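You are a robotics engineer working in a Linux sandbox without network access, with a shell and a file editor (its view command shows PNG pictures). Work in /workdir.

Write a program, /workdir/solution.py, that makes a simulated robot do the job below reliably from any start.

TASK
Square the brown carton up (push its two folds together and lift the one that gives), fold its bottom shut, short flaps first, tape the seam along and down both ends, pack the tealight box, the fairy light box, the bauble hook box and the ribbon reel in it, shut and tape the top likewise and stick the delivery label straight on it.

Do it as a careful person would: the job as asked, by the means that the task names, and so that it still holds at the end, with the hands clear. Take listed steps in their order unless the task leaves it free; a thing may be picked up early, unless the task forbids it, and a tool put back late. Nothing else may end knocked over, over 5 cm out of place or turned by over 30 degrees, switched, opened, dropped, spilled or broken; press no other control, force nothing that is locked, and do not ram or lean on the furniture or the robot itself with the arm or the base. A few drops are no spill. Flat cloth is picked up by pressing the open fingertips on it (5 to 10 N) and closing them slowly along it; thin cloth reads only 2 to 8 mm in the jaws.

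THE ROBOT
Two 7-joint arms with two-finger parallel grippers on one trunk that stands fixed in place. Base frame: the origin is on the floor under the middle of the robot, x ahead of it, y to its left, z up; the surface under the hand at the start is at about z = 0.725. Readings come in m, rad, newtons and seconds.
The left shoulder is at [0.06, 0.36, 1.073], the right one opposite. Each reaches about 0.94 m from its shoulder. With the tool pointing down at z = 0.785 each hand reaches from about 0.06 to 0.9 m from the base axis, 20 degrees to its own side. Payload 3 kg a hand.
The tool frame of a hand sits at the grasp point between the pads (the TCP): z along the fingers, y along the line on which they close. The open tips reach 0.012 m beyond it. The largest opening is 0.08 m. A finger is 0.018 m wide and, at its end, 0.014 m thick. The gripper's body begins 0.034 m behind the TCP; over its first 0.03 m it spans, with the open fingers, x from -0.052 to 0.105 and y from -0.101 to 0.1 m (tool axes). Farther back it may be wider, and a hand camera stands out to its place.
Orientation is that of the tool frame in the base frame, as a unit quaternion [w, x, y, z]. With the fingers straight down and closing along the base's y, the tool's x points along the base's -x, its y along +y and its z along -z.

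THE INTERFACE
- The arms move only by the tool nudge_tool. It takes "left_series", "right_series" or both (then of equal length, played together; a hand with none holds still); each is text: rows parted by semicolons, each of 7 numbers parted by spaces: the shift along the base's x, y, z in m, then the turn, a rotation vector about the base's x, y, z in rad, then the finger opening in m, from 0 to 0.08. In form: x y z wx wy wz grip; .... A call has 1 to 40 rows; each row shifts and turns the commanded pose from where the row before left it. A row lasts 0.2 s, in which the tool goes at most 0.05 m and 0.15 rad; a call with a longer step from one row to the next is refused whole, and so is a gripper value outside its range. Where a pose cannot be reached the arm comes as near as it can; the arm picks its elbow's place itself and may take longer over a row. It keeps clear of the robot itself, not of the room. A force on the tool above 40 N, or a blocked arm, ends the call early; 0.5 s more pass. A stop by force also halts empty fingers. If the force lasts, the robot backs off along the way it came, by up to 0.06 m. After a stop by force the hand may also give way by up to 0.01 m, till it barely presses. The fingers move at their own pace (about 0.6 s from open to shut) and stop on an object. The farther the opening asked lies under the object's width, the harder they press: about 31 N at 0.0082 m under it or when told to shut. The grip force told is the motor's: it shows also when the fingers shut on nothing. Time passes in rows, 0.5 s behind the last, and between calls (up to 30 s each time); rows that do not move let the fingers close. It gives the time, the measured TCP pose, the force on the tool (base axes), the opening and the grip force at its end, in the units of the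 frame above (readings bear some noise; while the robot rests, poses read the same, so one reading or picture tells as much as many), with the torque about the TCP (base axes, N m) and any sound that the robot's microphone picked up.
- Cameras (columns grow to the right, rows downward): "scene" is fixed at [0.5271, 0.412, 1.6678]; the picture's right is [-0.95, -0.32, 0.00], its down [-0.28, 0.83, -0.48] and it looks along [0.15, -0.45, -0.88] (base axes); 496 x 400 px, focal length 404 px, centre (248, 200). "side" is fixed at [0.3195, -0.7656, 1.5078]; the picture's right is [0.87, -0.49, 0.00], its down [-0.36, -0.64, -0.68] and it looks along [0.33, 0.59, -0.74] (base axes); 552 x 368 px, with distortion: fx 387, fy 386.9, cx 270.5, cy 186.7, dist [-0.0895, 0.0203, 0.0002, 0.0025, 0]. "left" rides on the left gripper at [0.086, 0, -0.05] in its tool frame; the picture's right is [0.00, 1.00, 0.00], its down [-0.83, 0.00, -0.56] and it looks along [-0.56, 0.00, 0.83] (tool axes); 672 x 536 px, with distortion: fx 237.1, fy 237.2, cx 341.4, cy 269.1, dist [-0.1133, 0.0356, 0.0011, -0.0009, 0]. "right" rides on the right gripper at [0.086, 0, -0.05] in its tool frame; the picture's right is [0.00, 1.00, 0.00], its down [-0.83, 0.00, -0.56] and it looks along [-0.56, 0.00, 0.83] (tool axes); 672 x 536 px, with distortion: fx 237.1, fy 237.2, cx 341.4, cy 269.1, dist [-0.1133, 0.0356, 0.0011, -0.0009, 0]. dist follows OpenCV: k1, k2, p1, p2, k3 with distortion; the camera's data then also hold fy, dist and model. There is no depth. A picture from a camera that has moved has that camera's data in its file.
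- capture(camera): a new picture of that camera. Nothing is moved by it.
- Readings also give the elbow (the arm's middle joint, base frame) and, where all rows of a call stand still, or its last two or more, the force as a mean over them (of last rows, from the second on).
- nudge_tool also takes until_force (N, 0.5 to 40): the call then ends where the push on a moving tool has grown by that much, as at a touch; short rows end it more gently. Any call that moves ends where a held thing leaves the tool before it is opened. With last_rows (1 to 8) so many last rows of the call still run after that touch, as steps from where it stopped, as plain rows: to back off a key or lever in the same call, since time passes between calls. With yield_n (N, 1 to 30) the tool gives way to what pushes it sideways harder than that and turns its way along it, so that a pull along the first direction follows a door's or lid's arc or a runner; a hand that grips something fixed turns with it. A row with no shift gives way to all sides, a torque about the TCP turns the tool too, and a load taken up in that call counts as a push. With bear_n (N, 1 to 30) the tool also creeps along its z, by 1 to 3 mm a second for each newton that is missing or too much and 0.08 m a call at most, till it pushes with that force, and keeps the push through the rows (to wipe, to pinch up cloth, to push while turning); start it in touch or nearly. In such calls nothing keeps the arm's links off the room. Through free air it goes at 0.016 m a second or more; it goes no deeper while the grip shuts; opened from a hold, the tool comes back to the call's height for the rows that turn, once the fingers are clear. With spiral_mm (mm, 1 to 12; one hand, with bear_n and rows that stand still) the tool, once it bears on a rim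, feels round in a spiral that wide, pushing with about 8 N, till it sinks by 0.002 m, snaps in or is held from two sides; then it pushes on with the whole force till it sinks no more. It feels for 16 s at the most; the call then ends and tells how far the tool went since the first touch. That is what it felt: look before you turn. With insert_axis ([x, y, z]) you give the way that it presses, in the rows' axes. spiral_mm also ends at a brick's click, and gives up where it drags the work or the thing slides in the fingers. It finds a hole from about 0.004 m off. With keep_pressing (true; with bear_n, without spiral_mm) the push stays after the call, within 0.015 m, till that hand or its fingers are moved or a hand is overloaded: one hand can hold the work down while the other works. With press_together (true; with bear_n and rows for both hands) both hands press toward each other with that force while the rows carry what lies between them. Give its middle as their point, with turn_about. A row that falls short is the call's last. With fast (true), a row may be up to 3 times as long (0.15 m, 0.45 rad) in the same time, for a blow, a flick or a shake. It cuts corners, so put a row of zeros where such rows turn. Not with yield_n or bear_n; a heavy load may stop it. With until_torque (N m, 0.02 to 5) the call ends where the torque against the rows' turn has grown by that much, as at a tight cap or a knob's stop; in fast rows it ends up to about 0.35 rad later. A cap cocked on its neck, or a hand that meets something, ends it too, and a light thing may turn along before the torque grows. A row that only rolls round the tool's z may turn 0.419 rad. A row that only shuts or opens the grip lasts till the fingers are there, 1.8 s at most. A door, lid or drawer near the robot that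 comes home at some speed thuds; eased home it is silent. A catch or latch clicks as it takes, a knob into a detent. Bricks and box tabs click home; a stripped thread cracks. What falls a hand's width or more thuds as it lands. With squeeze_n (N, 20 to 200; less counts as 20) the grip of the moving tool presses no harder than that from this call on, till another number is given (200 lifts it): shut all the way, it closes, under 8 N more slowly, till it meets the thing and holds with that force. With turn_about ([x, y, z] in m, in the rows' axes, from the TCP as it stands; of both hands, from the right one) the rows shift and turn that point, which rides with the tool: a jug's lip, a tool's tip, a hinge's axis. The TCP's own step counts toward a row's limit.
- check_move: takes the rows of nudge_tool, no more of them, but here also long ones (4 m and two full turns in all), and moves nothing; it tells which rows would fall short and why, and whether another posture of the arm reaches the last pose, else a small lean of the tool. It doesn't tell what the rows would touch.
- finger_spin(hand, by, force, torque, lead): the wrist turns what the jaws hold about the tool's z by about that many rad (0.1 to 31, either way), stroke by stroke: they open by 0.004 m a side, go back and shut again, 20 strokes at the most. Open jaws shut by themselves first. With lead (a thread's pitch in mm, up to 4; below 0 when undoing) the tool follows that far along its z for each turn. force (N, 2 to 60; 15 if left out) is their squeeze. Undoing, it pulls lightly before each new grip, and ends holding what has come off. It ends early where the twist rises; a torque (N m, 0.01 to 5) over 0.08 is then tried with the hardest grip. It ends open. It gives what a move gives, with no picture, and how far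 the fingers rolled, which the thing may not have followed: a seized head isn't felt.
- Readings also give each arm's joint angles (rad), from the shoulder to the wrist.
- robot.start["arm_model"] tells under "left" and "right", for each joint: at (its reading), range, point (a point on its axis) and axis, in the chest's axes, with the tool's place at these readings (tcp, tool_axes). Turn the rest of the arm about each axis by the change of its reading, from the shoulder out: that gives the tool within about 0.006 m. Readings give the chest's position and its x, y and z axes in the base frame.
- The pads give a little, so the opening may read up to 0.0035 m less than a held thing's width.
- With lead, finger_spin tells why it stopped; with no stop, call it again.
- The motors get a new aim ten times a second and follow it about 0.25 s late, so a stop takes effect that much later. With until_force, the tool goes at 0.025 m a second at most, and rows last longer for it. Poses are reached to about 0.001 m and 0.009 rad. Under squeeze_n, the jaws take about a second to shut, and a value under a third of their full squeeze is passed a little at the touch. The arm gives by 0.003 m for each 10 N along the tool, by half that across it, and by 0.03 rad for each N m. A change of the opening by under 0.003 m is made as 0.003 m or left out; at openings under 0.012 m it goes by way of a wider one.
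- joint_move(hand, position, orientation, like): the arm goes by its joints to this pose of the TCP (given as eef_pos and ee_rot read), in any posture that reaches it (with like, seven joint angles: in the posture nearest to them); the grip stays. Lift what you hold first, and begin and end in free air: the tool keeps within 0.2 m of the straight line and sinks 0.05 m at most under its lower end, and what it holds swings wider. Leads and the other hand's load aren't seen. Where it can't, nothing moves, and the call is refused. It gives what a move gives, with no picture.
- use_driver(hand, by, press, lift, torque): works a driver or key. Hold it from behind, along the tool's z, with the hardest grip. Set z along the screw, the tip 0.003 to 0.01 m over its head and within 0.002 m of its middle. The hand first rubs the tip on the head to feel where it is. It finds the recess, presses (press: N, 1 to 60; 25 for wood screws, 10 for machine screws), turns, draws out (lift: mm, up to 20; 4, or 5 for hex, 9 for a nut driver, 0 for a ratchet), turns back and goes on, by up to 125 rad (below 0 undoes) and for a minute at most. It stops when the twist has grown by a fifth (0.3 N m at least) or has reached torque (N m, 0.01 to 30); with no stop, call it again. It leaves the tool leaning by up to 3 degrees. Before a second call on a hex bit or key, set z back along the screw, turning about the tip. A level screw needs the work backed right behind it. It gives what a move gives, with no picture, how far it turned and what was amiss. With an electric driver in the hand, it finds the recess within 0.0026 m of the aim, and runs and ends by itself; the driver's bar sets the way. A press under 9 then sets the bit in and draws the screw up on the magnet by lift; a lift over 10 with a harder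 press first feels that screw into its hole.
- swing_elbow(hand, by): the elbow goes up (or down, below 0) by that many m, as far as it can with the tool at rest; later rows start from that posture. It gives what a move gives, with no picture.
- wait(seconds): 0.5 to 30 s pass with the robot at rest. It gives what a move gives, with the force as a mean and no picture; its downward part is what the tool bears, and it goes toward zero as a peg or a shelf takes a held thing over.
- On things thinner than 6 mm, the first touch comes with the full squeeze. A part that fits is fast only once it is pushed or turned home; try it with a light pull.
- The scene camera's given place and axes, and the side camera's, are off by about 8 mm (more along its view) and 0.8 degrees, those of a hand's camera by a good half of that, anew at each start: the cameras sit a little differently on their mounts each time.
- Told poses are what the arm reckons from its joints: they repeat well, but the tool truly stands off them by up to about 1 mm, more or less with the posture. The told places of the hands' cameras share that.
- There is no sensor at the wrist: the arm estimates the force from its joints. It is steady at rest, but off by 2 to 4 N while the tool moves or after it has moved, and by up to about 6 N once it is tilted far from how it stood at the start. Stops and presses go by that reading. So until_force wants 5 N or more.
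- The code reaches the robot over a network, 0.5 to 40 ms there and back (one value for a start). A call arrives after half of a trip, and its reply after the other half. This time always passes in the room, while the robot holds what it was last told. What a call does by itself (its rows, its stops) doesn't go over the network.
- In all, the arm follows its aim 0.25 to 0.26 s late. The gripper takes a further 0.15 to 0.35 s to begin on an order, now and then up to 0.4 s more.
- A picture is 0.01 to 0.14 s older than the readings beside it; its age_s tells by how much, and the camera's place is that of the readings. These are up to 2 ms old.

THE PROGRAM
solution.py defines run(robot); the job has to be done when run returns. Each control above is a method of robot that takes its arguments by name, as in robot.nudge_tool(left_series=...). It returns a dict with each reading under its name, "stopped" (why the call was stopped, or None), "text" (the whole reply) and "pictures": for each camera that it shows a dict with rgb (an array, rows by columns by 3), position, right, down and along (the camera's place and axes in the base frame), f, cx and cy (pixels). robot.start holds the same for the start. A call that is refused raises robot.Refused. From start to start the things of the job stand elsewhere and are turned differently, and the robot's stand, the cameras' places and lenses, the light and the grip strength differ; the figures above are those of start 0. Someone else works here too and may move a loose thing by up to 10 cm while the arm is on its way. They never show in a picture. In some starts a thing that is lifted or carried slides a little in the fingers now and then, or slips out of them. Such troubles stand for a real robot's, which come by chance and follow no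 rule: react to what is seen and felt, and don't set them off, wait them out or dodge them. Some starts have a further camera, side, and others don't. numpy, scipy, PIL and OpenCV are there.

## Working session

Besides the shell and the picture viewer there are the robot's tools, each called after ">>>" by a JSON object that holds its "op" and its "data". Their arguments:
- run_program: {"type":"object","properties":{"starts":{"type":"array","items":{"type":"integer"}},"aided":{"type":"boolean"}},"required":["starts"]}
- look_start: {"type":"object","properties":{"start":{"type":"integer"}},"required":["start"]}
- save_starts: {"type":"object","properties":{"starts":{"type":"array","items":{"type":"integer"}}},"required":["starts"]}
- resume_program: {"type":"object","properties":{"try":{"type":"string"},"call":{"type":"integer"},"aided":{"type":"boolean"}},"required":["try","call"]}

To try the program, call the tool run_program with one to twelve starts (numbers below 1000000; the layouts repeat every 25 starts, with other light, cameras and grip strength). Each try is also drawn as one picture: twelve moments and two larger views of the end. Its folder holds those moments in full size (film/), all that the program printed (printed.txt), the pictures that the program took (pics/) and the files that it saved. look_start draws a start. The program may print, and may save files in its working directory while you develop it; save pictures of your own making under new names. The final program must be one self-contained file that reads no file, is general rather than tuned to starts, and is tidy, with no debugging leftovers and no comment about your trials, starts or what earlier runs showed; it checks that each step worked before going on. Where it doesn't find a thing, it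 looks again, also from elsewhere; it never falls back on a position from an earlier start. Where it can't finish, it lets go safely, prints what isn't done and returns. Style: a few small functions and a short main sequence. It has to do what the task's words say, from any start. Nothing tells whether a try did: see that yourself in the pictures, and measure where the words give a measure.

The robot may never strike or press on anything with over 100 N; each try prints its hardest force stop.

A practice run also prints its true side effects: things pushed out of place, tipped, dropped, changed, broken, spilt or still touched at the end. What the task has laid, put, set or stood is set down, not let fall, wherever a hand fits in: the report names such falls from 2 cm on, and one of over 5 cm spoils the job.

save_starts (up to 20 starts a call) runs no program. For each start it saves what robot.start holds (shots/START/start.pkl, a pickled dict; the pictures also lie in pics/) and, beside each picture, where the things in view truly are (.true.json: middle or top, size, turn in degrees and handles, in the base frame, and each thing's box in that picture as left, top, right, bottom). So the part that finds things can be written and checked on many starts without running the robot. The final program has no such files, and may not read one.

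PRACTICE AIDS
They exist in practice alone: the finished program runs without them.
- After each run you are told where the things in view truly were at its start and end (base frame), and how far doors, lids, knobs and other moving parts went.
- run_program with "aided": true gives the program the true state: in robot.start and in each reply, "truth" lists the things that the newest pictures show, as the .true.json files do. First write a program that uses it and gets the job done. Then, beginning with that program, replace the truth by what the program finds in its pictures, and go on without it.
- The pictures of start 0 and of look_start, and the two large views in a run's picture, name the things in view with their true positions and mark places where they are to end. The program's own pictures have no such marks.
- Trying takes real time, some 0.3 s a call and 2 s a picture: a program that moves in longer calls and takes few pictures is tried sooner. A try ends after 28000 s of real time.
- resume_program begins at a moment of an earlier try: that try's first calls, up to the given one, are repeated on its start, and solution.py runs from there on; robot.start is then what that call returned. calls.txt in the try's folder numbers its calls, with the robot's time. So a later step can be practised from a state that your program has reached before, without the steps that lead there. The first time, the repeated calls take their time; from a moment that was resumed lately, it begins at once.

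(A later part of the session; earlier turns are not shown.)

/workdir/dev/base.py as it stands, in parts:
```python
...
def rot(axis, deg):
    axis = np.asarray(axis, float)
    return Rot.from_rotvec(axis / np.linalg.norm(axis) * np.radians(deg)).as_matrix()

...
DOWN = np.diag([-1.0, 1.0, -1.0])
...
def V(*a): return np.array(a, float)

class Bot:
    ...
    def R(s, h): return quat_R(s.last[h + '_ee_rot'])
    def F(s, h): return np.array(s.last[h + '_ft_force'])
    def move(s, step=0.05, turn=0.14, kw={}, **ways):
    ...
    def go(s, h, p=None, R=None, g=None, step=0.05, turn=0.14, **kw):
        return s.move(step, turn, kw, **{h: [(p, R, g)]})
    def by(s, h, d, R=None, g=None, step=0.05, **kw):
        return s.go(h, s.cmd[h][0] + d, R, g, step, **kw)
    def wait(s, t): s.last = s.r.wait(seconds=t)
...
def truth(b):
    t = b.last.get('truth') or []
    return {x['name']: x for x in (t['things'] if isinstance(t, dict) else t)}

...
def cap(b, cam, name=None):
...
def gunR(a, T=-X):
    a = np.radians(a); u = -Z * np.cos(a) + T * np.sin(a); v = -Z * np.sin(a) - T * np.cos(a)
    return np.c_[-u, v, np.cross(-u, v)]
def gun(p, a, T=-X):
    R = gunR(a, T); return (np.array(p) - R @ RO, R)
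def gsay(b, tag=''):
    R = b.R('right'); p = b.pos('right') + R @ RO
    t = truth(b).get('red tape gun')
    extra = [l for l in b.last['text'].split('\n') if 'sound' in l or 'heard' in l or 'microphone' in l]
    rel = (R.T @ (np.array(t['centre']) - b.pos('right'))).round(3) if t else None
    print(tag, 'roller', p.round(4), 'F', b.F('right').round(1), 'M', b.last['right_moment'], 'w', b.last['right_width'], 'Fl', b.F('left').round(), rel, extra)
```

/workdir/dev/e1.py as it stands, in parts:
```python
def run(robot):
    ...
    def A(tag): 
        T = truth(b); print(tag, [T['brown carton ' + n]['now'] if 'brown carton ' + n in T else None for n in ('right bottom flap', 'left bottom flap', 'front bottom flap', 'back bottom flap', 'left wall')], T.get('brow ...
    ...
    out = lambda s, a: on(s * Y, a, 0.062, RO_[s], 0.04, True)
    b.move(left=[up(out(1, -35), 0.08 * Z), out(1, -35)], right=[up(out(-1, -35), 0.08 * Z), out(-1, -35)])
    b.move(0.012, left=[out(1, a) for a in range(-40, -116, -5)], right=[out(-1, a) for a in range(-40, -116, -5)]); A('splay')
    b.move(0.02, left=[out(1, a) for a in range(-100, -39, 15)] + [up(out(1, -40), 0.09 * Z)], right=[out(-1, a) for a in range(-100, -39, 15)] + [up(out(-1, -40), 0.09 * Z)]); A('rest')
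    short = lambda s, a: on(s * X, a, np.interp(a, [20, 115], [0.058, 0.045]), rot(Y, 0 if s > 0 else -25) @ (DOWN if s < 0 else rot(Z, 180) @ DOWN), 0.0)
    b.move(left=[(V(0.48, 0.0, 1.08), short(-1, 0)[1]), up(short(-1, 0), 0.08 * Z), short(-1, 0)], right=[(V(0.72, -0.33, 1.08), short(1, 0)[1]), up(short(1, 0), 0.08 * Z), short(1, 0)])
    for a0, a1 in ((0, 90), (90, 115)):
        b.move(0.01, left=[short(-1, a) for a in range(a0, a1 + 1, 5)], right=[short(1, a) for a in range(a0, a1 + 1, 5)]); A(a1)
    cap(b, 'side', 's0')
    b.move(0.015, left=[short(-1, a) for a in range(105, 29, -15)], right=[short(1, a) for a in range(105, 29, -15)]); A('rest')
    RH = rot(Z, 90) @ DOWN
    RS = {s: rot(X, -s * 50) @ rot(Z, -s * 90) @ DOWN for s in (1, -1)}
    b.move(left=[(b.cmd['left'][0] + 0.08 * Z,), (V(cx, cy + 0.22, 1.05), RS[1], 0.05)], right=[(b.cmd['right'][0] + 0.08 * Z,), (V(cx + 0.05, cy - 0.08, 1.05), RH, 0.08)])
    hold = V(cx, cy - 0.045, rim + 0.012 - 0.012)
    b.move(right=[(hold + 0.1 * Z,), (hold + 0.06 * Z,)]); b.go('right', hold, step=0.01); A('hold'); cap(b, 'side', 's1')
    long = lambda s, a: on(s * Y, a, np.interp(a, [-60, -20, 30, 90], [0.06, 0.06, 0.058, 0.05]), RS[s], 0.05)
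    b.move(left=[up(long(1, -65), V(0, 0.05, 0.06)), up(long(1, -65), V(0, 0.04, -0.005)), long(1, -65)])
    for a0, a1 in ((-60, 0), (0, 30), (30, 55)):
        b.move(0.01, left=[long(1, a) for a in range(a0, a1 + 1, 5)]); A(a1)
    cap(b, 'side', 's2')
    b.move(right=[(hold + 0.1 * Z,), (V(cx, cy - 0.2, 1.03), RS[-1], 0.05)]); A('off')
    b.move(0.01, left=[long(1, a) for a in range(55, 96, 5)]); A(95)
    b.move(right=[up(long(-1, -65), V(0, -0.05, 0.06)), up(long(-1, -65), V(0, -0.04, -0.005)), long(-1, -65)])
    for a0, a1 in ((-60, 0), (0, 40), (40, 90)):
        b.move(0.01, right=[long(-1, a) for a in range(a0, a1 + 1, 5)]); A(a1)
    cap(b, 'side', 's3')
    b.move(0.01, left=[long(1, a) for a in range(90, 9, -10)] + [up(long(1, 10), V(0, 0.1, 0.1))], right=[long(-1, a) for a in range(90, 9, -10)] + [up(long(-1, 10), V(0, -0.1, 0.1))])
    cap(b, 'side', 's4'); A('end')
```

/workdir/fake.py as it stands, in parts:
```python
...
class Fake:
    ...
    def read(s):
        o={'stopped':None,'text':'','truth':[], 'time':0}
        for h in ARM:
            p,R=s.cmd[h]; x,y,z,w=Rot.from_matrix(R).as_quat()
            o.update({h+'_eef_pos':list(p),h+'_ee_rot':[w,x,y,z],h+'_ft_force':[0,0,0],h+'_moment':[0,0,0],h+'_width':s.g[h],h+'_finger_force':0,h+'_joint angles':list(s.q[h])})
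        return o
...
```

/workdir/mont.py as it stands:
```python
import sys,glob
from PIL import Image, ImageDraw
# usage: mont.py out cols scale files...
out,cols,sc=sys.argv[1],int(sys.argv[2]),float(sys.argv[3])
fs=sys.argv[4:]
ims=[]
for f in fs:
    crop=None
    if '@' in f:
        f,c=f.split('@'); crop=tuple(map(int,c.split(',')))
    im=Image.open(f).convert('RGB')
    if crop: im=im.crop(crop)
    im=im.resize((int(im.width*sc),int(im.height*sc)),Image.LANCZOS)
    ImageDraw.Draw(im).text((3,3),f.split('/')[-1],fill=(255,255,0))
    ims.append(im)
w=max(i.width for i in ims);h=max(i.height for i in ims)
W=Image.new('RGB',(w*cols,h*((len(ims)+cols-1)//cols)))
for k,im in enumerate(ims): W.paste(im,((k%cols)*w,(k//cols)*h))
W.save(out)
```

View /workdir/v/a.png

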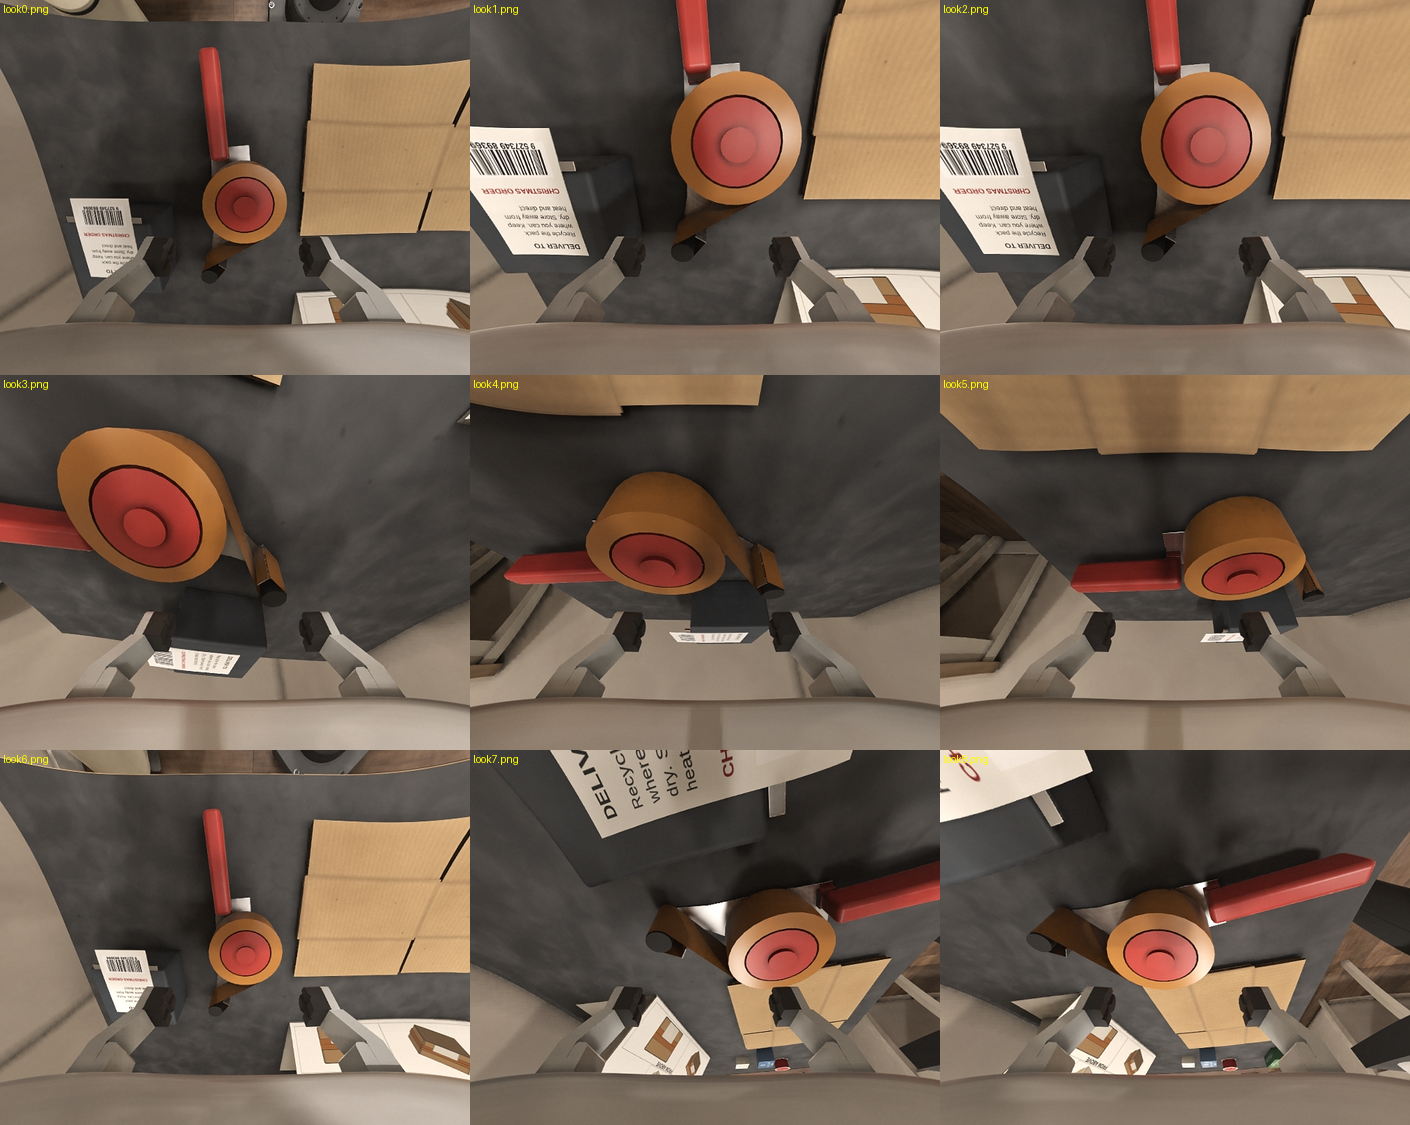

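View /workdir/v/b.png

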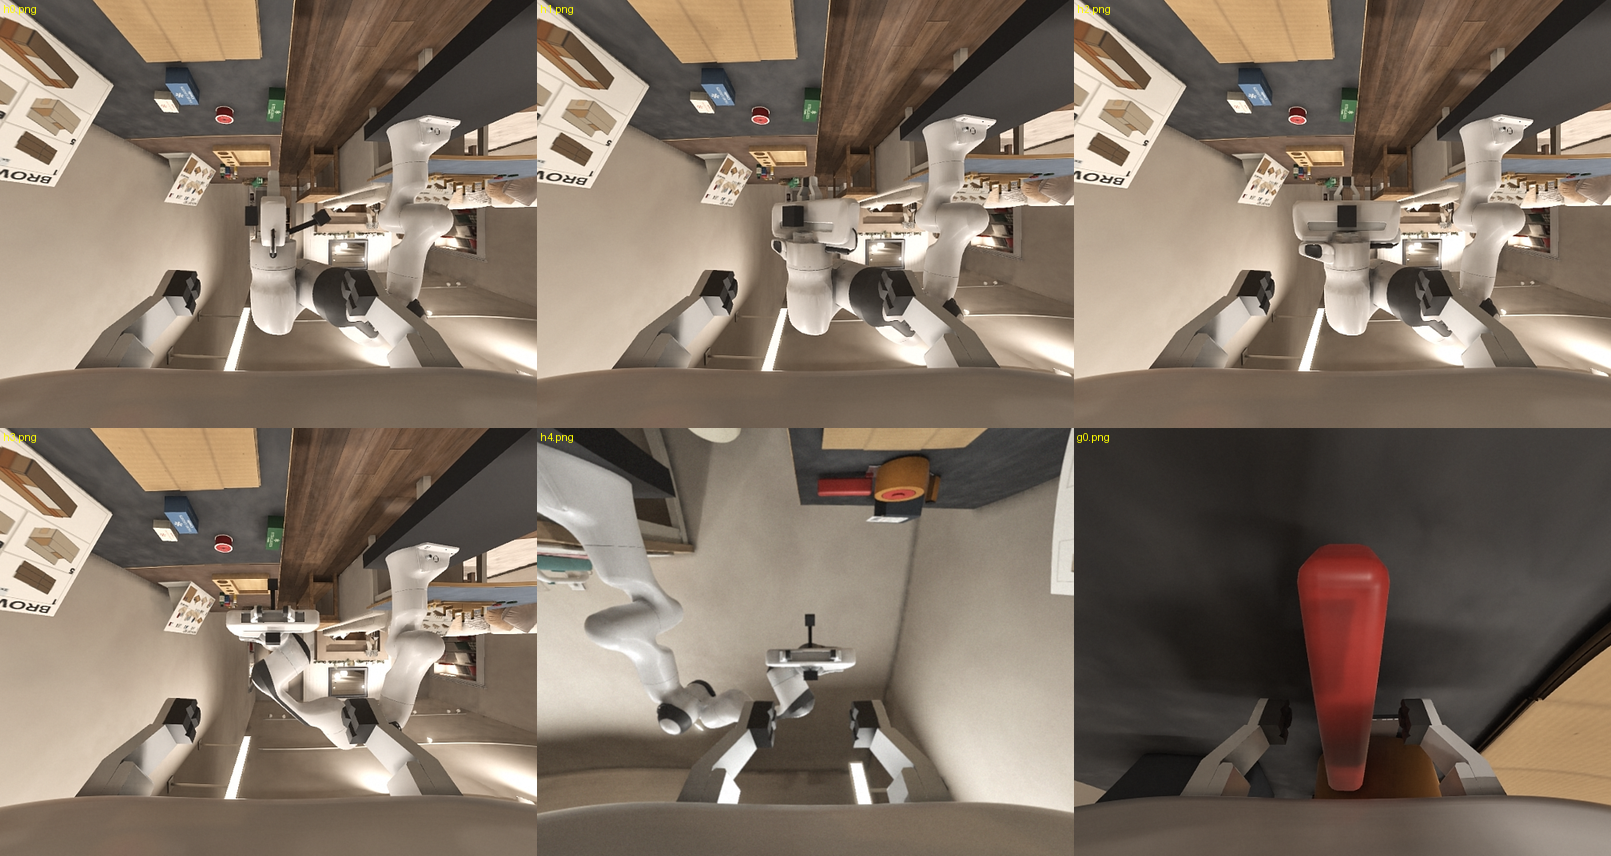

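```bash
cd /workdir; python3 - <<'E'
s=open('dev/e1.py').read()
s=s.replace("""    b.move(0.01, left=[long(1, a) for a in range(55, 96, 5)]); A(95)
""","""    b.move(0.01, left=[long(1, a) for a in range(55, 91, 5)]); A(90)
    for k in range(4):
        b.by('left', -0.003 * Z, step=0.003); A('press')
        if b.F('left')[2] > 15: break
""")
s=s.replace("for a0, a1 in ((-60, 0), (0, 40), (40, 90)):","for a0, a1 in ((-60, -30), (-30, 0), (0, 40), (40, 90)):")
s=s.replace("    cap(b, 'side', 's0')\n","").replace("; cap(b, 'side', 's1')","").replace("    cap(b, 'side', 's2')\n","")
open('dev/e1.py','w').write(s)
E
cat dev/base.py dev/e1.py > solution.py
```

```text
(no output)
```

>>> {"op": "resume_program", "data": {"try": "027_start18", "call": 70, "aided": true}}

```text
start 18: the program ran to its end; ended at 260 s after 30 calls; force stops 0; side effects: none; picture: runs/030_start18/film.png
truly, at the start (base frame, m): brown carton middle [0.701, -0.12, 0.727], turned -90.0 degrees; tealight box middle [0.569, 0.19, 0.743], turned 88.0 degrees; brown carton inside top [0.656, -0.12, 0.803], turned -90.0 degrees; fairy light box middle [0.695, 0.219, 0.745], turned -19.0 degrees; bauble hook box middle [0.781, 0.293, 0.737], turned -85.0 degrees; ribbon reel middle [0.818, 0.058, 0.74], turned 21.0 degrees; delivery label middle [0.801, -0.645, 0.8], turned -90.0 degrees; brown carton back bottom flap middle [0.612, -0.27, 0.736], turned to 0.0 degrees (shut 90.0, open 0.0); brown carton front bottom flap middle [0.612, -0.12, 0.727], turned to 0.0 degrees (shut 90.0, open 0.0); brown carton left bottom flap middle [0.616, -0.085, 0.733], turned to 0.0 degrees (shut 90.0, open 0.0); brown carton back wall middle [0.701, -0.27, 0.736], turned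 to 178.0 degrees (shut 90.0, open 0.0); brown carton left wall middle [0.701, -0.085, 0.733], turned to 2.0 degrees (shut 90.0, open 0.0); brown carton back top flap middle [0.79, -0.27, 0.736], turned to 0.0 degrees (shut 90.0, open 0.0); brown carton front top flap middle [0.79, -0.12, 0.727], turned to 0.0 degrees (shut 90.0, open 0.0); brown carton left top flap middle [0.786, -0.085, 0.733], turned to 0.0 degrees (shut 90.0, open 0.0)
truly, at the end (base frame, m): brown carton middle [0.649, -0.06, 0.851], turned 180.0 degrees; tealight box middle [0.569, 0.19, 0.743], turned 88.0 degrees; brown carton inside top [0.648, -0.137, 0.896], turned 180.0 degrees; fairy light box middle [0.695, 0.219, 0.745], turned -19.0 degrees; bauble hook box middle [0.781, 0.293, 0.737], turned -85.0 degrees; ribbon reel middle [0.818, 0.058, 0.74], turned 21.0 degrees; delivery label middle [0.801, -0.645, 0.8], turned -90.0 degrees; brown carton front bottom flap middle [0.649, -0.086, 0.93], turned to 43.0 degrees (shut 90.0, open 0.0); brown carton back bottom flap middle [0.642, -0.197, 0.936], turned to 26.6 degrees (shut 90.0, open 0.0); brown carton back wall middle [0.642, -0.214, 0.851], turned to 92.2 degrees (shut 90.0, open 0.0); brown carton right bottom flap middle [0.572, -0.138, 0.9], turned to 87.9 degrees (shut 90.0, open 0.0); brown carton left bottom flap middle [0.719, -0.136, 0.899], turned to 88.4 degrees (shut 90.0, open 0.0); brown carton right wall middle [0.534, -0.136, 0.851], turned to 87.8 degrees (shut 90.0, open 0.0); brown carton left wall middle [0.757, -0.138, 0.851], turned to 87.8 degrees (shut 90.0, open 0.0); brown carton front top flap middle [0.649, -0.061, 0.763], turned to 2.0 degrees (shut 90.0, open 0.0); brown carton back top flap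 middle [0.642, -0.213, 0.763], turned to 0.6 degrees (shut 90.0, open 0.0)
truly, parts that move: brown carton back bottom flap turns from 90 (shut) to 0 (open) degrees: 0 at the start, -115.7 to 83.7 on the way, 26.6 at the end; brown carton front bottom flap turns from 90 (shut) to 0 (open) degrees: 0 at the start, -115.2 to 90.3 on the way, 43 at the end; brown carton left bottom flap turns from 90 (shut) to 0 (open) degrees: 0 at the start, 0 to 109 on the way, 88.4 at the end; brown carton back wall turns from 90 (shut) to 0 (open) degrees: 178 at the start, 92.2 to 178 on the way, 92.2 at the end; brown carton left wall turns from 90 (shut) to 0 (open) degrees: 2 at the start, 2 to 87.8 on the way, 87.8 at the end; brown carton back top flap turns from 90 (shut) to 0 (open) degrees: 0 at the start, -2 to 1.2 on the way, 0.6 at the end; brown carton front top flap turns from 90 (shut) to 0 (open) degrees: 0 at the start, 0 to 11 on the way, 2 at the end; brown carton left top flap turns from 90 (shut) to 0 (open) degrees: 0 at the start, 0 to 0 on the way, 0 at the end
splay [20.2, 25.6, -115.2, -115.7, 85.6] [0.647, -0.072, 0.851] [-0.  1.  5.] [-1.  0.  6.]
rest [20.2, 25.6, -58.0, -58.2, 85.5] [0.647, -0.072, 0.851] [ 2. -0. -1.] [ 1. -1.  0.]
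90 [85.7, 85.8, -57.9, -58.1, 87.3] [0.649, -0.07, 0.851] [3. 1. 4.] [-2. -2.  8.]
115 [111.8, 109.0, -57.9, -58.1, 87.4] [0.649, -0.07, 0.851] [2. 0. 3.] [-4. -1.  4.]
rest [56.0, 54.7, -57.9, -58.1, 86.9] [0.649, -0.071, 0.851] [-0.  2.  0.] [ 0. -1. -0.]
hold [98.8, 98.0, -57.8, -58.0, 87.4] [0.648, -0.071, 0.851] [ 2. -2. -0.] [ 0. -1.  6.]
0 [99.4, 98.6, -1.8, -58.0, 87.4] [0.648, -0.072, 0.852] [ 0.  2. -1.] [-2. -2.  6.]
30 [99.4, 98.6, 28.9, -58.0, 87.4] [0.648, -0.072, 0.852] [ 0.  2. -2.] [-1. -2.  6.]
55 [99.4, 98.7, 52.0, -58.0, 87.4] [0.648, -0.072, 0.851] [1. 1. 5.] [-0. -2.  6.]
off [85.0, 88.7, 50.6, -58.0, 87.4] [0.648, -0.073, 0.851] [1. 2. 5.] [-0.  0. -0.]
90 [89.2, 89.6, 85.3, -58.0, 87.4] [0.648, -0.072, 0.851] [ 2. -2.  5.] [-0. -0.  0.]
press [89.6, 89.7, 89.0, -58.0, 87.4] [0.648, -0.072, 0.851] [ 1. -0.  4.] [-0. -0.  0.]
press [89.7, 89.7, 90.0, -58.0, 87.4] [0.648, -0.072, 0.851] [ 1. -0.  6.] [-0. -0.  0.]
press [90.0, 90.0, 90.3, -58.0, 87.4] [0.648, -0.072, 0.851] [ 0. -0. 13.] [-0. -0.  0.]
press [90.0, 90.0, 90.3, -58.0, 87.4] [0.648, -0.072, 0.851] [ 2. -1. 19.] [-0. -0.  0.]
-30 [90.0, 90.0, 90.3, -31.2, 87.4] [0.648, -0.071, 0.851] [ 0.  0. 18.] [ 0. -0. -1.]
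0 [90.0, 90.0, 90.3, -10.3, 87.4] [0.648, -0.059, 0.85] [ 1.  0. 16.] [-0. -2.  0.]
40 [90.0, 90.0, 90.3, 29.8, 87.4] [0.648, -0.058, 0.85] [ 1.  1. 18.] [-1. -2.  3.]
90 [90.0, 90.0, 90.3, 83.7, 87.4] [0.648, -0.063, 0.851] [ 1.  0. 19.] [1. 0. 7.]
end [87.9, 88.4, 43.0, 26.6, 87.8] [0.649, -0.06, 0.851] [ 2. -1. -0.] [-0.  0. -0.]
```

```bash
cd /workdir; r=$(ls -d runs/* | tail -1); tail -2 $r/calls.txt; python3 mont.py v/a.png 2 1.2 $r/s3.png $r/s4.png
```

```text
99 259.5 s nudge_tool
100 259.5 s capture
```

View /workdir/v/a.png

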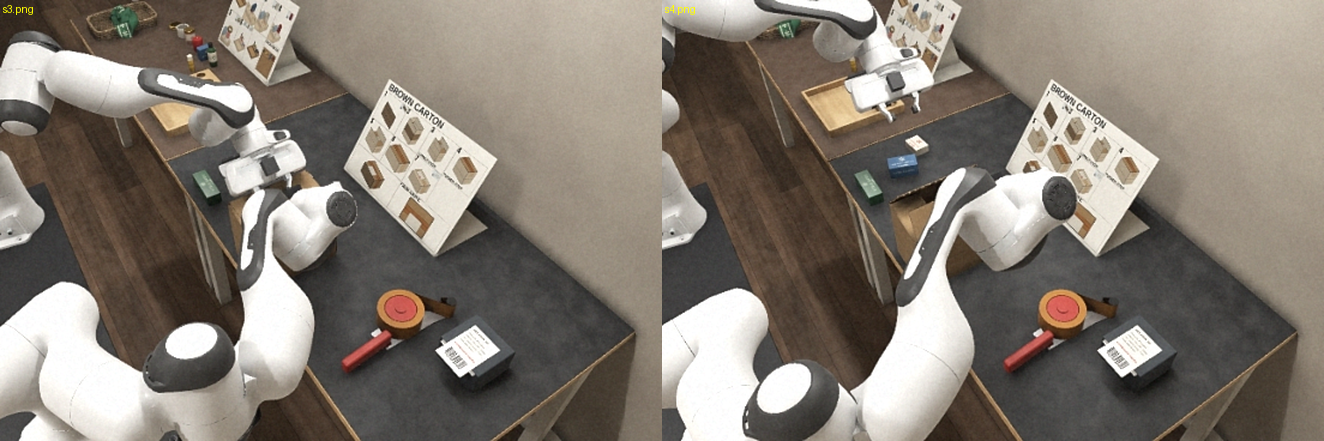

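```bash
cd /workdir; cat > dev/e1.py <<'E'
def run(robot):
    b = Bot(robot)
    cap(b, 'side'); cap(b, 'scene')
    cx, cy, rim = 0.645, -0.149, 0.9025
    def A(tag): 
        T = truth(b); print(tag, [T['brown carton ' + n]['now'] if 'brown carton ' + n in T else None for n in ('right bottom flap', 'left bottom flap', 'front bottom flap', 'back bottom flap', 'front top flap')], T.get('brown carton', {}).get('centre'), b.F('left').round(), b.F('right').round())
    up = lambda w, d: (w[0] + d, w[1], w[2])
    def on(out, a, r, R, g, inner=False):
        long_ = abs(out[1]) > 0.5
        t = np.radians(a); hinge = V(cx, cy, rim if long_ else rim - 0.0045) + out * (0.075 if long_ else 0.11)
        d = Z * np.cos(t) - out * np.sin(t); n = (out * np.cos(t) + Z * np.sin(t)) * (-1 if inner else 1)
        sup = 0.009 * abs(n @ R[:, 0]) + (0.012 + g / 2) * abs(n @ R[:, 1])
        return (hinge + r * d + n * (sup + (0 if inner else 0.0035)) - 0.012 * R[:, 2], R, g)
    side = lambda s, t: rot(X, -s * t) @ rot(Z, -s * 90) @ DOWN
    out = lambda s, a: on(s * Y, a, 0.062, side(s, 10), 0.04, True)
    b.move(left=[up(out(1, -35), 0.08 * Z), out(1, -35)], right=[up(out(-1, -35), 0.08 * Z), out(-1, -35)])
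    b.move(0.012, left=[out(1, a) for a in range(-40, -91, -5)], right=[out(-1, a) for a in range(-40, -91, -5)])
    b.move(0.02, left=[out(1, a) for a in range(-75, -29, 15)] + [up(out(1, -30), 0.09 * Z)], right=[out(-1, a) for a in range(-75, -29, 15)] + [up(out(-1, -30), 0.09 * Z)]); A('rest')
    short = lambda s, a: on(s * X, a, np.interp(a, [20, 115], [0.058, 0.045]), rot(Y, 0 if s > 0 else -25) @ (DOWN if s < 0 else rot(Z, 180) @ DOWN), 0.0)
    b.move(left=[(V(0.48, 0.0, 1.08), short(-1, 0)[1]), up(short(-1, 0), 0.08 * Z), short(-1, 0)], right=[(V(0.72, -0.33, 1.08), short(1, 0)[1]), up(short(1, 0), 0.08 * Z), short(1, 0)])
    b.move(0.01, left=[short(-1, a) for a in range(0, 106, 5)], right=[short(1, a) for a in range(0, 106, 5)]); A(105)
    b.move(0.015, left=[short(-1, a) for a in range(105, 29, -15)], right=[short(1, a) for a in range(105, 29, -15)]); A('rest')
    RH = rot(Z, 90) @ DOWN
    b.move(left=[(b.cmd['left'][0] + 0.08 * Z,), (V(cx, cy + 0.22, 1.05), side(1, 45), 0.05)], right=[(b.cmd['right'][0] + 0.08 * Z,), (V(cx + 0.05, cy - 0.08, 1.05), RH, 0.08)])
    hold = V(cx, cy - 0.045, rim + 0.012 - 0.012)
    b.move(right=[(hold + 0.1 * Z,), (hold + 0.06 * Z,)]); b.go('right', hold, step=0.01); A('hold')
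    long = lambda s, a, t=45: on(s * Y, a, np.interp(a, [-60, -20, 30, 90], [0.06, 0.06, 0.058, 0.045]), side(s, t), 0.05)
    b.move(left=[up(long(1, -50), V(0, 0.05, 0.06)), up(long(1, -50), V(0, 0.03, -0.005)), long(1, -50)])
    b.move(0.01, left=[long(1, a) for a in range(-45, 56, 5)]); A(55)
    b.move(right=[(hold + 0.1 * Z,), (V(cx, cy - 0.2, 1.03), side(-1, 45), 0.05)]); A('off')
    b.move(0.01, left=[long(1, a, np.interp(a, [55, 90], [45, 8])) for a in range(55, 91, 5)]); A(90)
    for k in range(5):
        if b.F('left')[2] > 9: break
        b.by('left', -0.002 * Z, step=0.003); A('press')
    b.move(right=[up(long(-1, -50), V(0, -0.05, 0.06)), up(long(-1, -50), V(0, -0.03, -0.005)), long(-1, -50)])
    for a0, a1 in ((-45, 0), (0, 40), (40, 95)):
        b.move(0.01, right=[long(-1, a) for a in range(a0, a1 + 1, 5)]); A(a1)
    b.wait(5); A('wait')
    b.move(0.012, left=[long(1, a, 8) for a in range(90, 19, -10)] + [up(long(1, 20, 8), V(0, 0.05, 0.08))], right=[long(-1, a) for a in range(90, 19, -10)] + [up(long(-1, 20), V(0, -0.1, 0.1))])
    A('end')
    RL = rot(Y, -12) @ DOWN
    b.move(left=[(V(cx - 0.05, cy + 0.1, 1.05), RL, 0.08), (V(cx - 0.05, cy, 1.0),)], right=[(V(0.67, -0.5, 0.95), DOWN, 0.06)])
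    cap(b, 'side', 's0'); cap(b, 'left', 's1'); A('over')
E
cat dev/base.py dev/e1.py > solution.py; python3 fake.py
```

```text
dry run done 24 calls
```

>>> {"op": "resume_program", "data": {"try": "027_start18", "call": 70, "aided": true}}

```text
start 18: the program ran to its end; ended at 265 s after 28 calls; force stops 0; side effects: none; picture: runs/031_start18/film.png
truly, at the start (base frame, m): brown carton middle [0.701, -0.12, 0.727], turned -90.0 degrees; tealight box middle [0.569, 0.19, 0.743], turned 88.0 degrees; brown carton inside top [0.656, -0.12, 0.803], turned -90.0 degrees; fairy light box middle [0.695, 0.219, 0.745], turned -19.0 degrees; bauble hook box middle [0.781, 0.293, 0.737], turned -85.0 degrees; ribbon reel middle [0.818, 0.058, 0.74], turned 21.0 degrees; delivery label middle [0.801, -0.645, 0.8], turned -90.0 degrees; brown carton back bottom flap middle [0.612, -0.27, 0.736], turned to 0.0 degrees (shut 90.0, open 0.0); brown carton front bottom flap middle [0.612, -0.12, 0.727], turned to 0.0 degrees (shut 90.0, open 0.0); brown carton left bottom flap middle [0.616, -0.085, 0.733], turned to 0.0 degrees (shut 90.0, open 0.0); brown carton back wall middle [0.701, -0.27, 0.736], turned to 178.0 degrees (shut 90.0, open 0.0); brown carton left wall middle [0.701, -0.085, 0.733], turned to 2.0 degrees (shut 90.0, open 0.0); brown carton back top flap middle [0.79, -0.27, 0.736], turned to 0.0 degrees (shut 90.0, open 0.0); brown carton front top flap middle [0.79, -0.12, 0.727], turned to 0.0 degrees (shut 90.0, open 0.0); brown carton left top flap middle [0.786, -0.085, 0.733], turned to 0.0 degrees (shut 90.0, open 0.0)
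truly, at the end (base frame, m): brown carton middle [0.635, -0.064, 0.851], turned 178.0 degrees; tealight box middle [0.569, 0.19, 0.743], turned 88.0 degrees; brown carton inside top [0.633, -0.141, 0.896], turned 178.0 degrees; fairy light box middle [0.695, 0.219, 0.745], turned -19.0 degrees; bauble hook box middle [0.781, 0.293, 0.737], turned -85.0 degrees; ribbon reel middle [0.818, 0.058, 0.74], turned 21.0 degrees; delivery label middle [0.801, -0.645, 0.8], turned -90.0 degrees; brown carton back bottom flap middle [0.625, -0.189, 0.928], turned to 47.8 degrees (shut 90.0, open 0.0); brown carton front bottom flap middle [0.634, -0.094, 0.925], turned to 52.6 degrees (shut 90.0, open 0.0); brown carton right bottom flap middle [0.556, -0.14, 0.899], turned to 88.6 degrees (shut 90.0, open 0.0); brown carton left bottom flap middle [0.704, -0.141, 0.899], turned to 88.7 degrees (shut 90.0, open 0.0); brown carton back wall middle [0.625, -0.217, 0.851], turned to 92.5 degrees (shut 90.0, open 0.0); brown carton right wall middle [0.518, -0.138, 0.851], turned to 87.5 degrees (shut 90.0, open 0.0); brown carton left wall middle [0.742, -0.144, 0.851], turned to 87.5 degrees (shut 90.0, open 0.0); red tape gun middle [0.725, -0.483, 0.754], turned 5.0 degrees; brown carton right top flap middle [0.518, -0.137, 0.767], turned to 0.1 degrees (shut 90.0, open 0.0)
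truly, parts that move: brown carton back bottom flap turns from 90 (shut) to 0 (open) degrees: 0 at the start, -90.6 to 87.4 on the way, 47.8 at the end; brown carton front bottom flap turns from 90 (shut) to 0 (open) degrees: 0 at the start, -90.3 to 90.1 on the way, 52.6 at the end; brown carton left bottom flap turns from 90 (shut) to 0 (open) degrees: 0 at the start, 0 to 100.3 on the way, 88.7 at the end; brown carton back wall turns from 90 (shut) to 0 (open) degrees: 178 at the start, 92.3 to 178 on the way, 92.5 at the end; brown carton left wall turns from 90 (shut) to 0 (open) degrees: 2 at the start, 2 to 87.7 on the way, 87.5 at the end; brown carton back top flap turns from 90 (shut) to 0 (open) degrees: 0 at the start, -0.4 to 1.4 on the way, 1.3 at the end; brown carton front top flap turns from 90 (shut) to 0 (open) degrees: 0 at the start, 0 to 5 on the way, 1.6 at the end; brown carton left top flap turns from 90 (shut) to 0 (open) degrees: 0 at the start, 0 to 0 on the way, 0 at the end
rest [20.2, 25.6, -46.4, -46.5, 0.8] [0.646, -0.072, 0.851] [-1.  2. -1.] [0. 0. 1.]
105 [98.2, 98.9, -46.3, -46.5, None] [0.65, -0.071, 0.851] [2. 1. 5.] [-2. -2.  4.]
rest [49.4, 49.7, -46.3, -46.5, None] [0.648, -0.071, 0.851] [ 0. -0. -1.] [ 0. -0.  1.]
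hold [81.5, 99.4, -46.1, -46.2, None] [0.636, -0.066, 0.851] [ 0.  0. -0.] [ 2. -1.  7.]
55 [85.4, 100.3, 54.3, -46.2, None] [0.636, -0.067, 0.851] [-0.  0.  7.] [ 2. -3.  4.]
off [85.5, 95.7, 54.5, -46.2, 0.1] [0.636, -0.069, 0.851] [-0. -0.  6.] [-0.  1. -1.]
90 [89.1, 89.5, 84.1, -46.2, 4.9] [0.637, -0.063, 0.851] [-2. -0.  5.] [-1. -0.  0.]
press [89.3, 89.6, 86.0, -46.2, 4.8] [0.637, -0.063, 0.851] [-1.  0.  6.] [-1. -0.  0.]
press [89.5, 89.6, 88.2, -46.2, 4.8] [0.637, -0.063, 0.851] [-1. -1.  6.] [-1. -0.  0.]
press [89.7, 89.7, 90.0, -46.2, 4.8] [0.637, -0.063, 0.851] [-0. -0.  7.] [-0. -0.  0.]
press [89.7, 89.7, 90.0, -46.2, 4.7] [0.637, -0.063, 0.851] [-1.  1. 10.] [-1. -0.  0.]
0 [89.7, 89.7, 90.0, -7.8, 4.7] [0.637, -0.063, 0.851] [-1.  1. 10.] [ 0. -2.  0.]
40 [89.7, 89.8, 90.1, 32.7, 5.0] [0.637, -0.062, 0.851] [-1.  1. 10.] [ 1. -1.  4.]
95 [89.8, 89.8, 90.1, 86.0, 3.9] [0.637, -0.064, 0.851] [ 1. -2.  9.] [2. 3. 8.]
wait [89.8, 89.8, 90.1, 87.4, 3.8] [0.637, -0.064, 0.851] [ 0. -2.  9.] [2. 4. 7.]
end [88.6, 88.7, 52.6, 47.8, 1.6] [0.635, -0.064, 0.851] [ 1.  1. -0.] [ 0. -0. -0.]
over [88.6, 88.7, 52.6, 47.8, None] [0.635, -0.064, 0.851] [-0.  0. -2.] [ 0. -0.  0.]
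```

```bash
cd /workdir; r=$(ls -d runs/* | tail -1); tail -2 $r/calls.txt; python3 mont.py v/a.png 2 1.0 $r/s0.png $r/s1.png
```

```text
97 265.0 s capture
98 265.1 s capture
```

View /workdir/v/a.png

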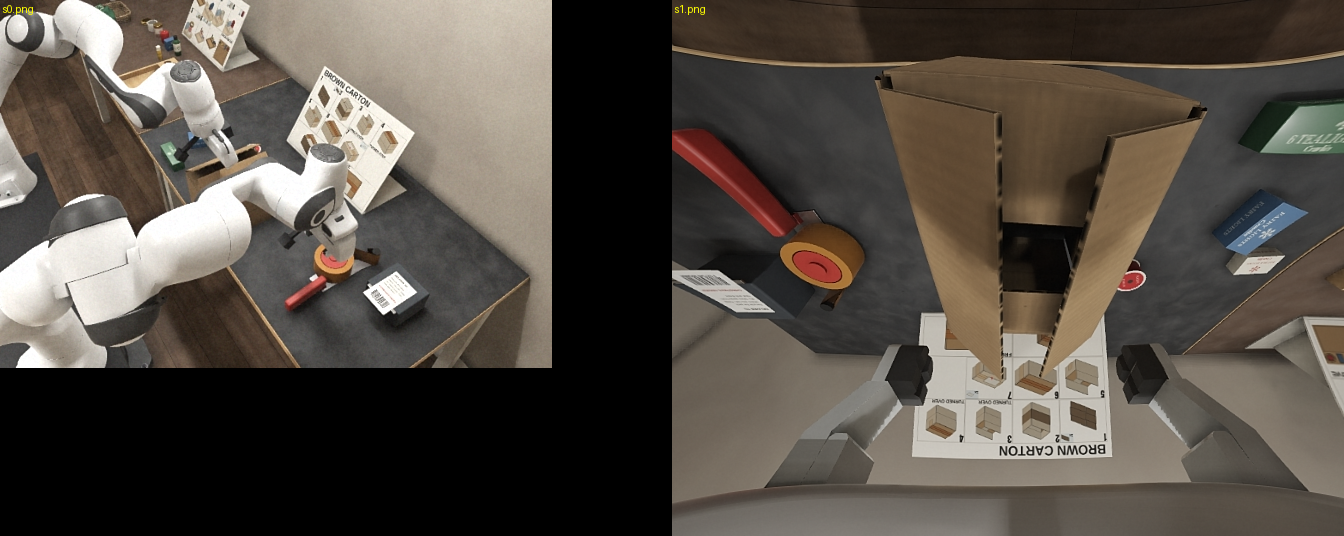

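```bash
cd /workdir
cat > dev/e2.py <<'E'
def run(robot):
    b = Bot(robot)
    cap(b, 'side'); cap(b, 'left')
    cx, cy, rim = 0.630, -0.141, 0.9025
    def A(tag): 
        T = truth(b); print(tag, [T['brown carton ' + n]['now'] if 'brown carton ' + n in T else None for n in ('front bottom flap', 'back bottom flap', 'front top flap')], T.get('brown carton', {}).get('centre'), b.F('left').round())
    RG = rot(Z, 5) @ DOWN; gp = V(0.725, -0.483, 0.754) + rot(Z, 5) @ V(-0.05, -0.017, 0)
    b.move(right=[(gp + 0.08 * Z, RG, 0.06), (gp,)]); b.go('right', g=0.0)
    b.move(right=[(gp + 0.15 * Z,), (V(0.66, -0.45, 1.12), rot(X, 90) @ DOWN), (V(0.72, -0.4, 1.15), gunR(10))]); gsay(b, 'lifted')
    RL = rot(Y, -12) @ DOWN
    def both(a, r):
        t = np.radians(a); y = 0.075 - r * np.sin(t) + 0.0035 * np.cos(t); z = rim + r * np.cos(t) + 0.0035 * np.sin(t)
        return (V(cx - 0.05, cy + 0.0015, z) - 0.012 * RL[:, 2], RL, min(0.08, 2 * y))
    b.move(left=[both(40, 0.058)])
    b.move(0.006, left=[both(a, np.interp(a, [40, 90], [0.058, 0.05])) for a in range(45, 91, 5)]); A('both')
    for k in range(6):
        if b.F('left')[2] > 16: break
        b.by('left', -0.002 * Z, step=0.003); A('press')
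    x1 = cx + 0.11 + 0.004 + 0.012
    b.move(right=[gun(V(x1 + 0.03, cy - 0.12, 0.95), 10), gun(V(x1 + 0.03, cy - 0.003, 0.93), 10), gun(V(x1 + 0.02, cy - 0.003, rim - 0.045), 10)]); gsay(b, 'near')
    cap(b, 'side', 's0'); cap(b, 'left', 's1'); cap(b, 'scene', 's2')
    for dx in (0.005, 0.0, -0.004, -0.008):
        b.move(0.005, right=[gun(V(x1 + dx, cy - 0.003, rim - 0.045), 10)]); gsay(b, dx); A('')
    for dz in (0.03, 0.015, 0.0):
        b.move(0.005, right=[gun(V(x1 - 0.008, cy - 0.003, rim - dz), 10)]); gsay(b, dz)
    cap(b, 'side', 's3')
    for a in (30, 60, 90):
        t = np.radians(a); b.move(0.005, right=[gun(V(x1 - 0.012 + 0.005 * np.cos(t), cy - 0.003, rim + 0.0035 + 0.005 * np.sin(t)), 10)]); gsay(b, a)
    b.move(0.005, right=[gun(V(x1 - 0.05, cy - 0.003, rim + 0.009), 0)]); gsay(b, 'top'); A('')
    cap(b, 'side', 's4'); cap(b, 'left', 's5'); cap(b, 'scene', 's6')
E
cat dev/base.py dev/e2.py > solution.py; python3 fake.py
```

```text
dry run done 23 calls
```

>>> {"op": "resume_program", "data": {"try": "031_start18", "call": 98, "aided": true}}

```text
start 18: the program crashed; ended at 272 s after 5 calls; force stops 0; side effects: none; picture: runs/032_start18/film.png
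truly, at the start (base frame, m): brown carton middle [0.701, -0.12, 0.727], turned -90.0 degrees; tealight box middle [0.569, 0.19, 0.743], turned 88.0 degrees; brown carton inside top [0.656, -0.12, 0.803], turned -90.0 degrees; fairy light box middle [0.695, 0.219, 0.745], turned -19.0 degrees; bauble hook box middle [0.781, 0.293, 0.737], turned -85.0 degrees; ribbon reel middle [0.818, 0.058, 0.74], turned 21.0 degrees; delivery label middle [0.801, -0.645, 0.8], turned -90.0 degrees; brown carton back bottom flap middle [0.612, -0.27, 0.736], turned to 0.0 degrees (shut 90.0, open 0.0); brown carton front bottom flap middle [0.612, -0.12, 0.727], turned to 0.0 degrees (shut 90.0, open 0.0); brown carton left bottom flap middle [0.616, -0.085, 0.733], turned to 0.0 degrees (shut 90.0, open 0.0); brown carton back wall middle [0.701, -0.27, 0.736], turned to 178.0 degrees (shut 90.0, open 0.0); brown carton left wall middle [0.701, -0.085, 0.733], turned to 2.0 degrees (shut 90.0, open 0.0); brown carton back top flap middle [0.79, -0.27, 0.736], turned to 0.0 degrees (shut 90.0, open 0.0); brown carton front top flap middle [0.79, -0.12, 0.727], turned to 0.0 degrees (shut 90.0, open 0.0); brown carton left top flap middle [0.786, -0.085, 0.733], turned to 0.0 degrees (shut 90.0, open 0.0)
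truly, at the end (base frame, m): brown carton middle [0.635, -0.064, 0.851], turned 178.0 degrees; tealight box middle [0.569, 0.19, 0.743], turned 88.0 degrees; brown carton inside top [0.633, -0.141, 0.896], turned 178.0 degrees; fairy light box middle [0.695, 0.219, 0.745], turned -19.0 degrees; bauble hook box middle [0.781, 0.293, 0.737], turned -85.0 degrees; ribbon reel middle [0.818, 0.058, 0.74], turned 21.0 degrees; delivery label middle [0.801, -0.645, 0.8], turned -90.0 degrees; brown carton back bottom flap middle [0.625, -0.189, 0.928], turned to 47.8 degrees (shut 90.0, open 0.0); brown carton front bottom flap middle [0.634, -0.094, 0.925], turned to 52.6 degrees (shut 90.0, open 0.0); brown carton right bottom flap middle [0.556, -0.14, 0.899], turned to 88.6 degrees (shut 90.0, open 0.0); brown carton left bottom flap middle [0.704, -0.141, 0.899], turned to 88.7 degrees (shut 90.0, open 0.0); brown carton back wall middle [0.625, -0.217, 0.851], turned to 92.5 degrees (shut 90.0, open 0.0); brown carton right wall middle [0.518, -0.138, 0.851], turned to 87.5 degrees (shut 90.0, open 0.0); brown carton left wall middle [0.742, -0.144, 0.851], turned to 87.5 degrees (shut 90.0, open 0.0); brown carton right top flap middle [0.518, -0.137, 0.767], turned to 0.1 degrees (shut 90.0, open 0.0); brown carton back top flap middle [0.625, -0.217, 0.763], turned to 1.3 degrees (shut 90.0, open 0.0)
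truly, parts that move: brown carton back bottom flap turns from 90 (shut) to 0 (open) degrees: 0 at the start, -90.6 to 87.4 on the way, 47.8 at the end; brown carton front bottom flap turns from 90 (shut) to 0 (open) degrees: 0 at the start, -90.3 to 90.1 on the way, 52.6 at the end; brown carton left bottom flap turns from 90 (shut) to 0 (open) degrees: 0 at the start, 0 to 100.3 on the way, 88.7 at the end; brown carton back wall turns from 90 (shut) to 0 (open) degrees: 178 at the start, 92.3 to 178 on the way, 92.5 at the end; brown carton left wall turns from 90 (shut) to 0 (open) degrees: 2 at the start, 2 to 87.7 on the way, 87.5 at the end; brown carton back top flap turns from 90 (shut) to 0 (open) degrees: 0 at the start, -0.4 to 1.4 on the way, 1.3 at the end; brown carton front top flap turns from 90 (shut) to 0 (open) degrees: 0 at the start, 0 to 5 on the way, 1.6 at the end; brown carton left top flap turns from 90 (shut) to 0 (open) degrees: 0 at the start, 0 to 0 on the way, 0 at the end
   stopped: stopped in row 12 (right hand): the held thing left the tool; the commanded pose is now the measured one
Traceback (most recent call last):
  File "solution.py", line 121, in run
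    b.move(right=[(gp + 0.15 * Z,), (V(0.66, -0.45, 1.12), rot(X, 90) @ DOWN), (V(0.72, -0.4, 1.15), gunR(10))]); gsay(b, 'lifted')
    ~~~~~~^^^^^^^^^^^^^^^^^^^^^^^^^^^^^^^^^^^^^^^^^^^^^^^^^^^^^^^^^^^^^^^^^^^^^^^^^^^^^^^^^^^^^^^^^^^^^^^^^^^^^^
  File "solution.py", line 56, in move
    if (short or s.last['stopped']) and not s.lax and 'until_force' not in kw: raise RuntimeError('abort')
                                                                               ^^^^^^^^^^^^^^^^^^^^^^^^^^^
RuntimeError: abort
```

```bash
cd /workdir; r=$(ls -d runs/* | tail -1); tail -2 $r/calls.txt; python3 mont.py v/a.png 3 1.0 $r/s0.png $r/s1.png $r/s2.png $r/s4.png $r/s5.png $r/s6.png
```

```text
102 269.0 s nudge_tool
103 271.8 s nudge_toolTraceback (most recent call last):
  File "/workdir/mont.py", line 11, in <module>
    im=Image.open(f).convert('RGB')
       ~~~~~~~~~~^^^
    fp = builtins.open(filename, "rb")
FileNotFoundError: [Errno 2] No such file or directory: 'runs/032_start18/s0.png'
```

View /workdir/v/a.png

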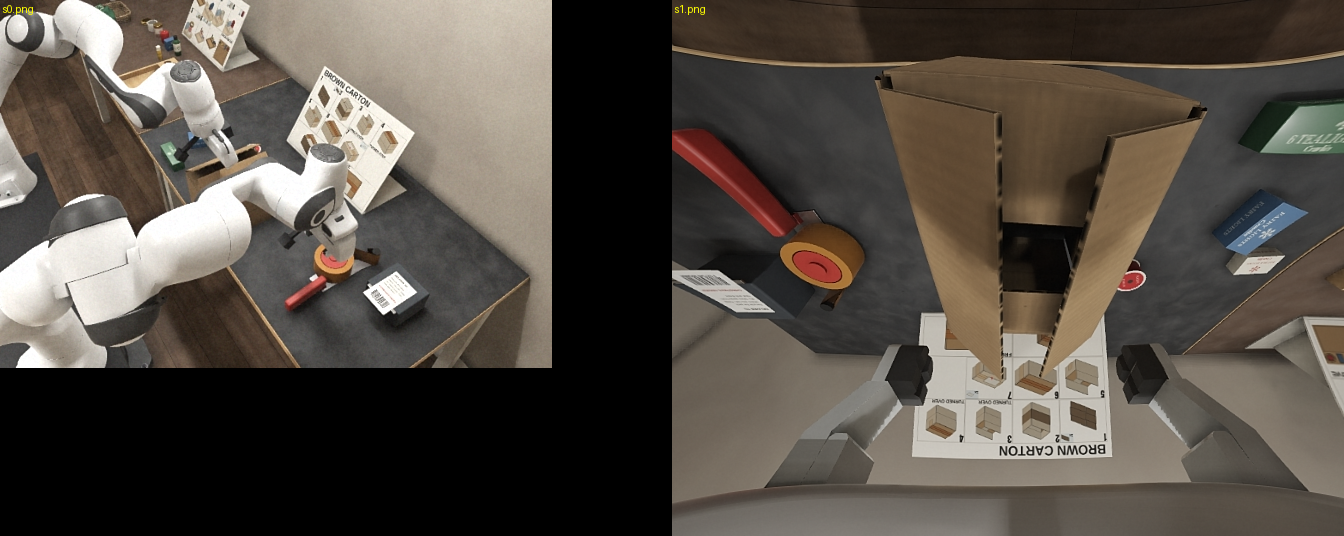

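```bash
cd /workdir; ls runs/032_start18/film; grep -n "gp\|0.754\|rot(X" runs/01[5-9]_start3/solution.py | grep -v "^.*def " | head -30
```

```text
00_197s.png
01_210s.png
02_210s.png
03_223s.png
04_223s.png
05_235s.png
06_235s.png
07_250s.png
08_250s.png
09_265s.png
10_265s.png
11_272s.png
runs/015_start3/solution.py:101:    a = np.radians(5); U = V(np.cos(a), np.sin(a), 0); Vv = V(-np.sin(a), np.cos(a), 0); c = V(0.725, -0.383, 0.754)
runs/016_start3/solution.py:114:    a = np.radians(5); U = V(np.cos(a), np.sin(a), 0); Vv = V(-np.sin(a), np.cos(a), 0); c = V(0.725, -0.383, 0.754)
runs/017_start3/solution.py:114:    a = np.radians(5); U = V(np.cos(a), np.sin(a), 0); Vv = V(-np.sin(a), np.cos(a), 0); c = V(0.725, -0.383, 0.754)
runs/017_start3/solution.py:117:    RL = rot(X, -45) @ rot(Z, 90) @ DOWN
runs/019_start3/solution.py:114:    a = np.radians(5); U = V(np.cos(a), np.sin(a), 0); Vv = V(-np.sin(a), np.cos(a), 0); c = V(0.725, -0.383, 0.754)
```

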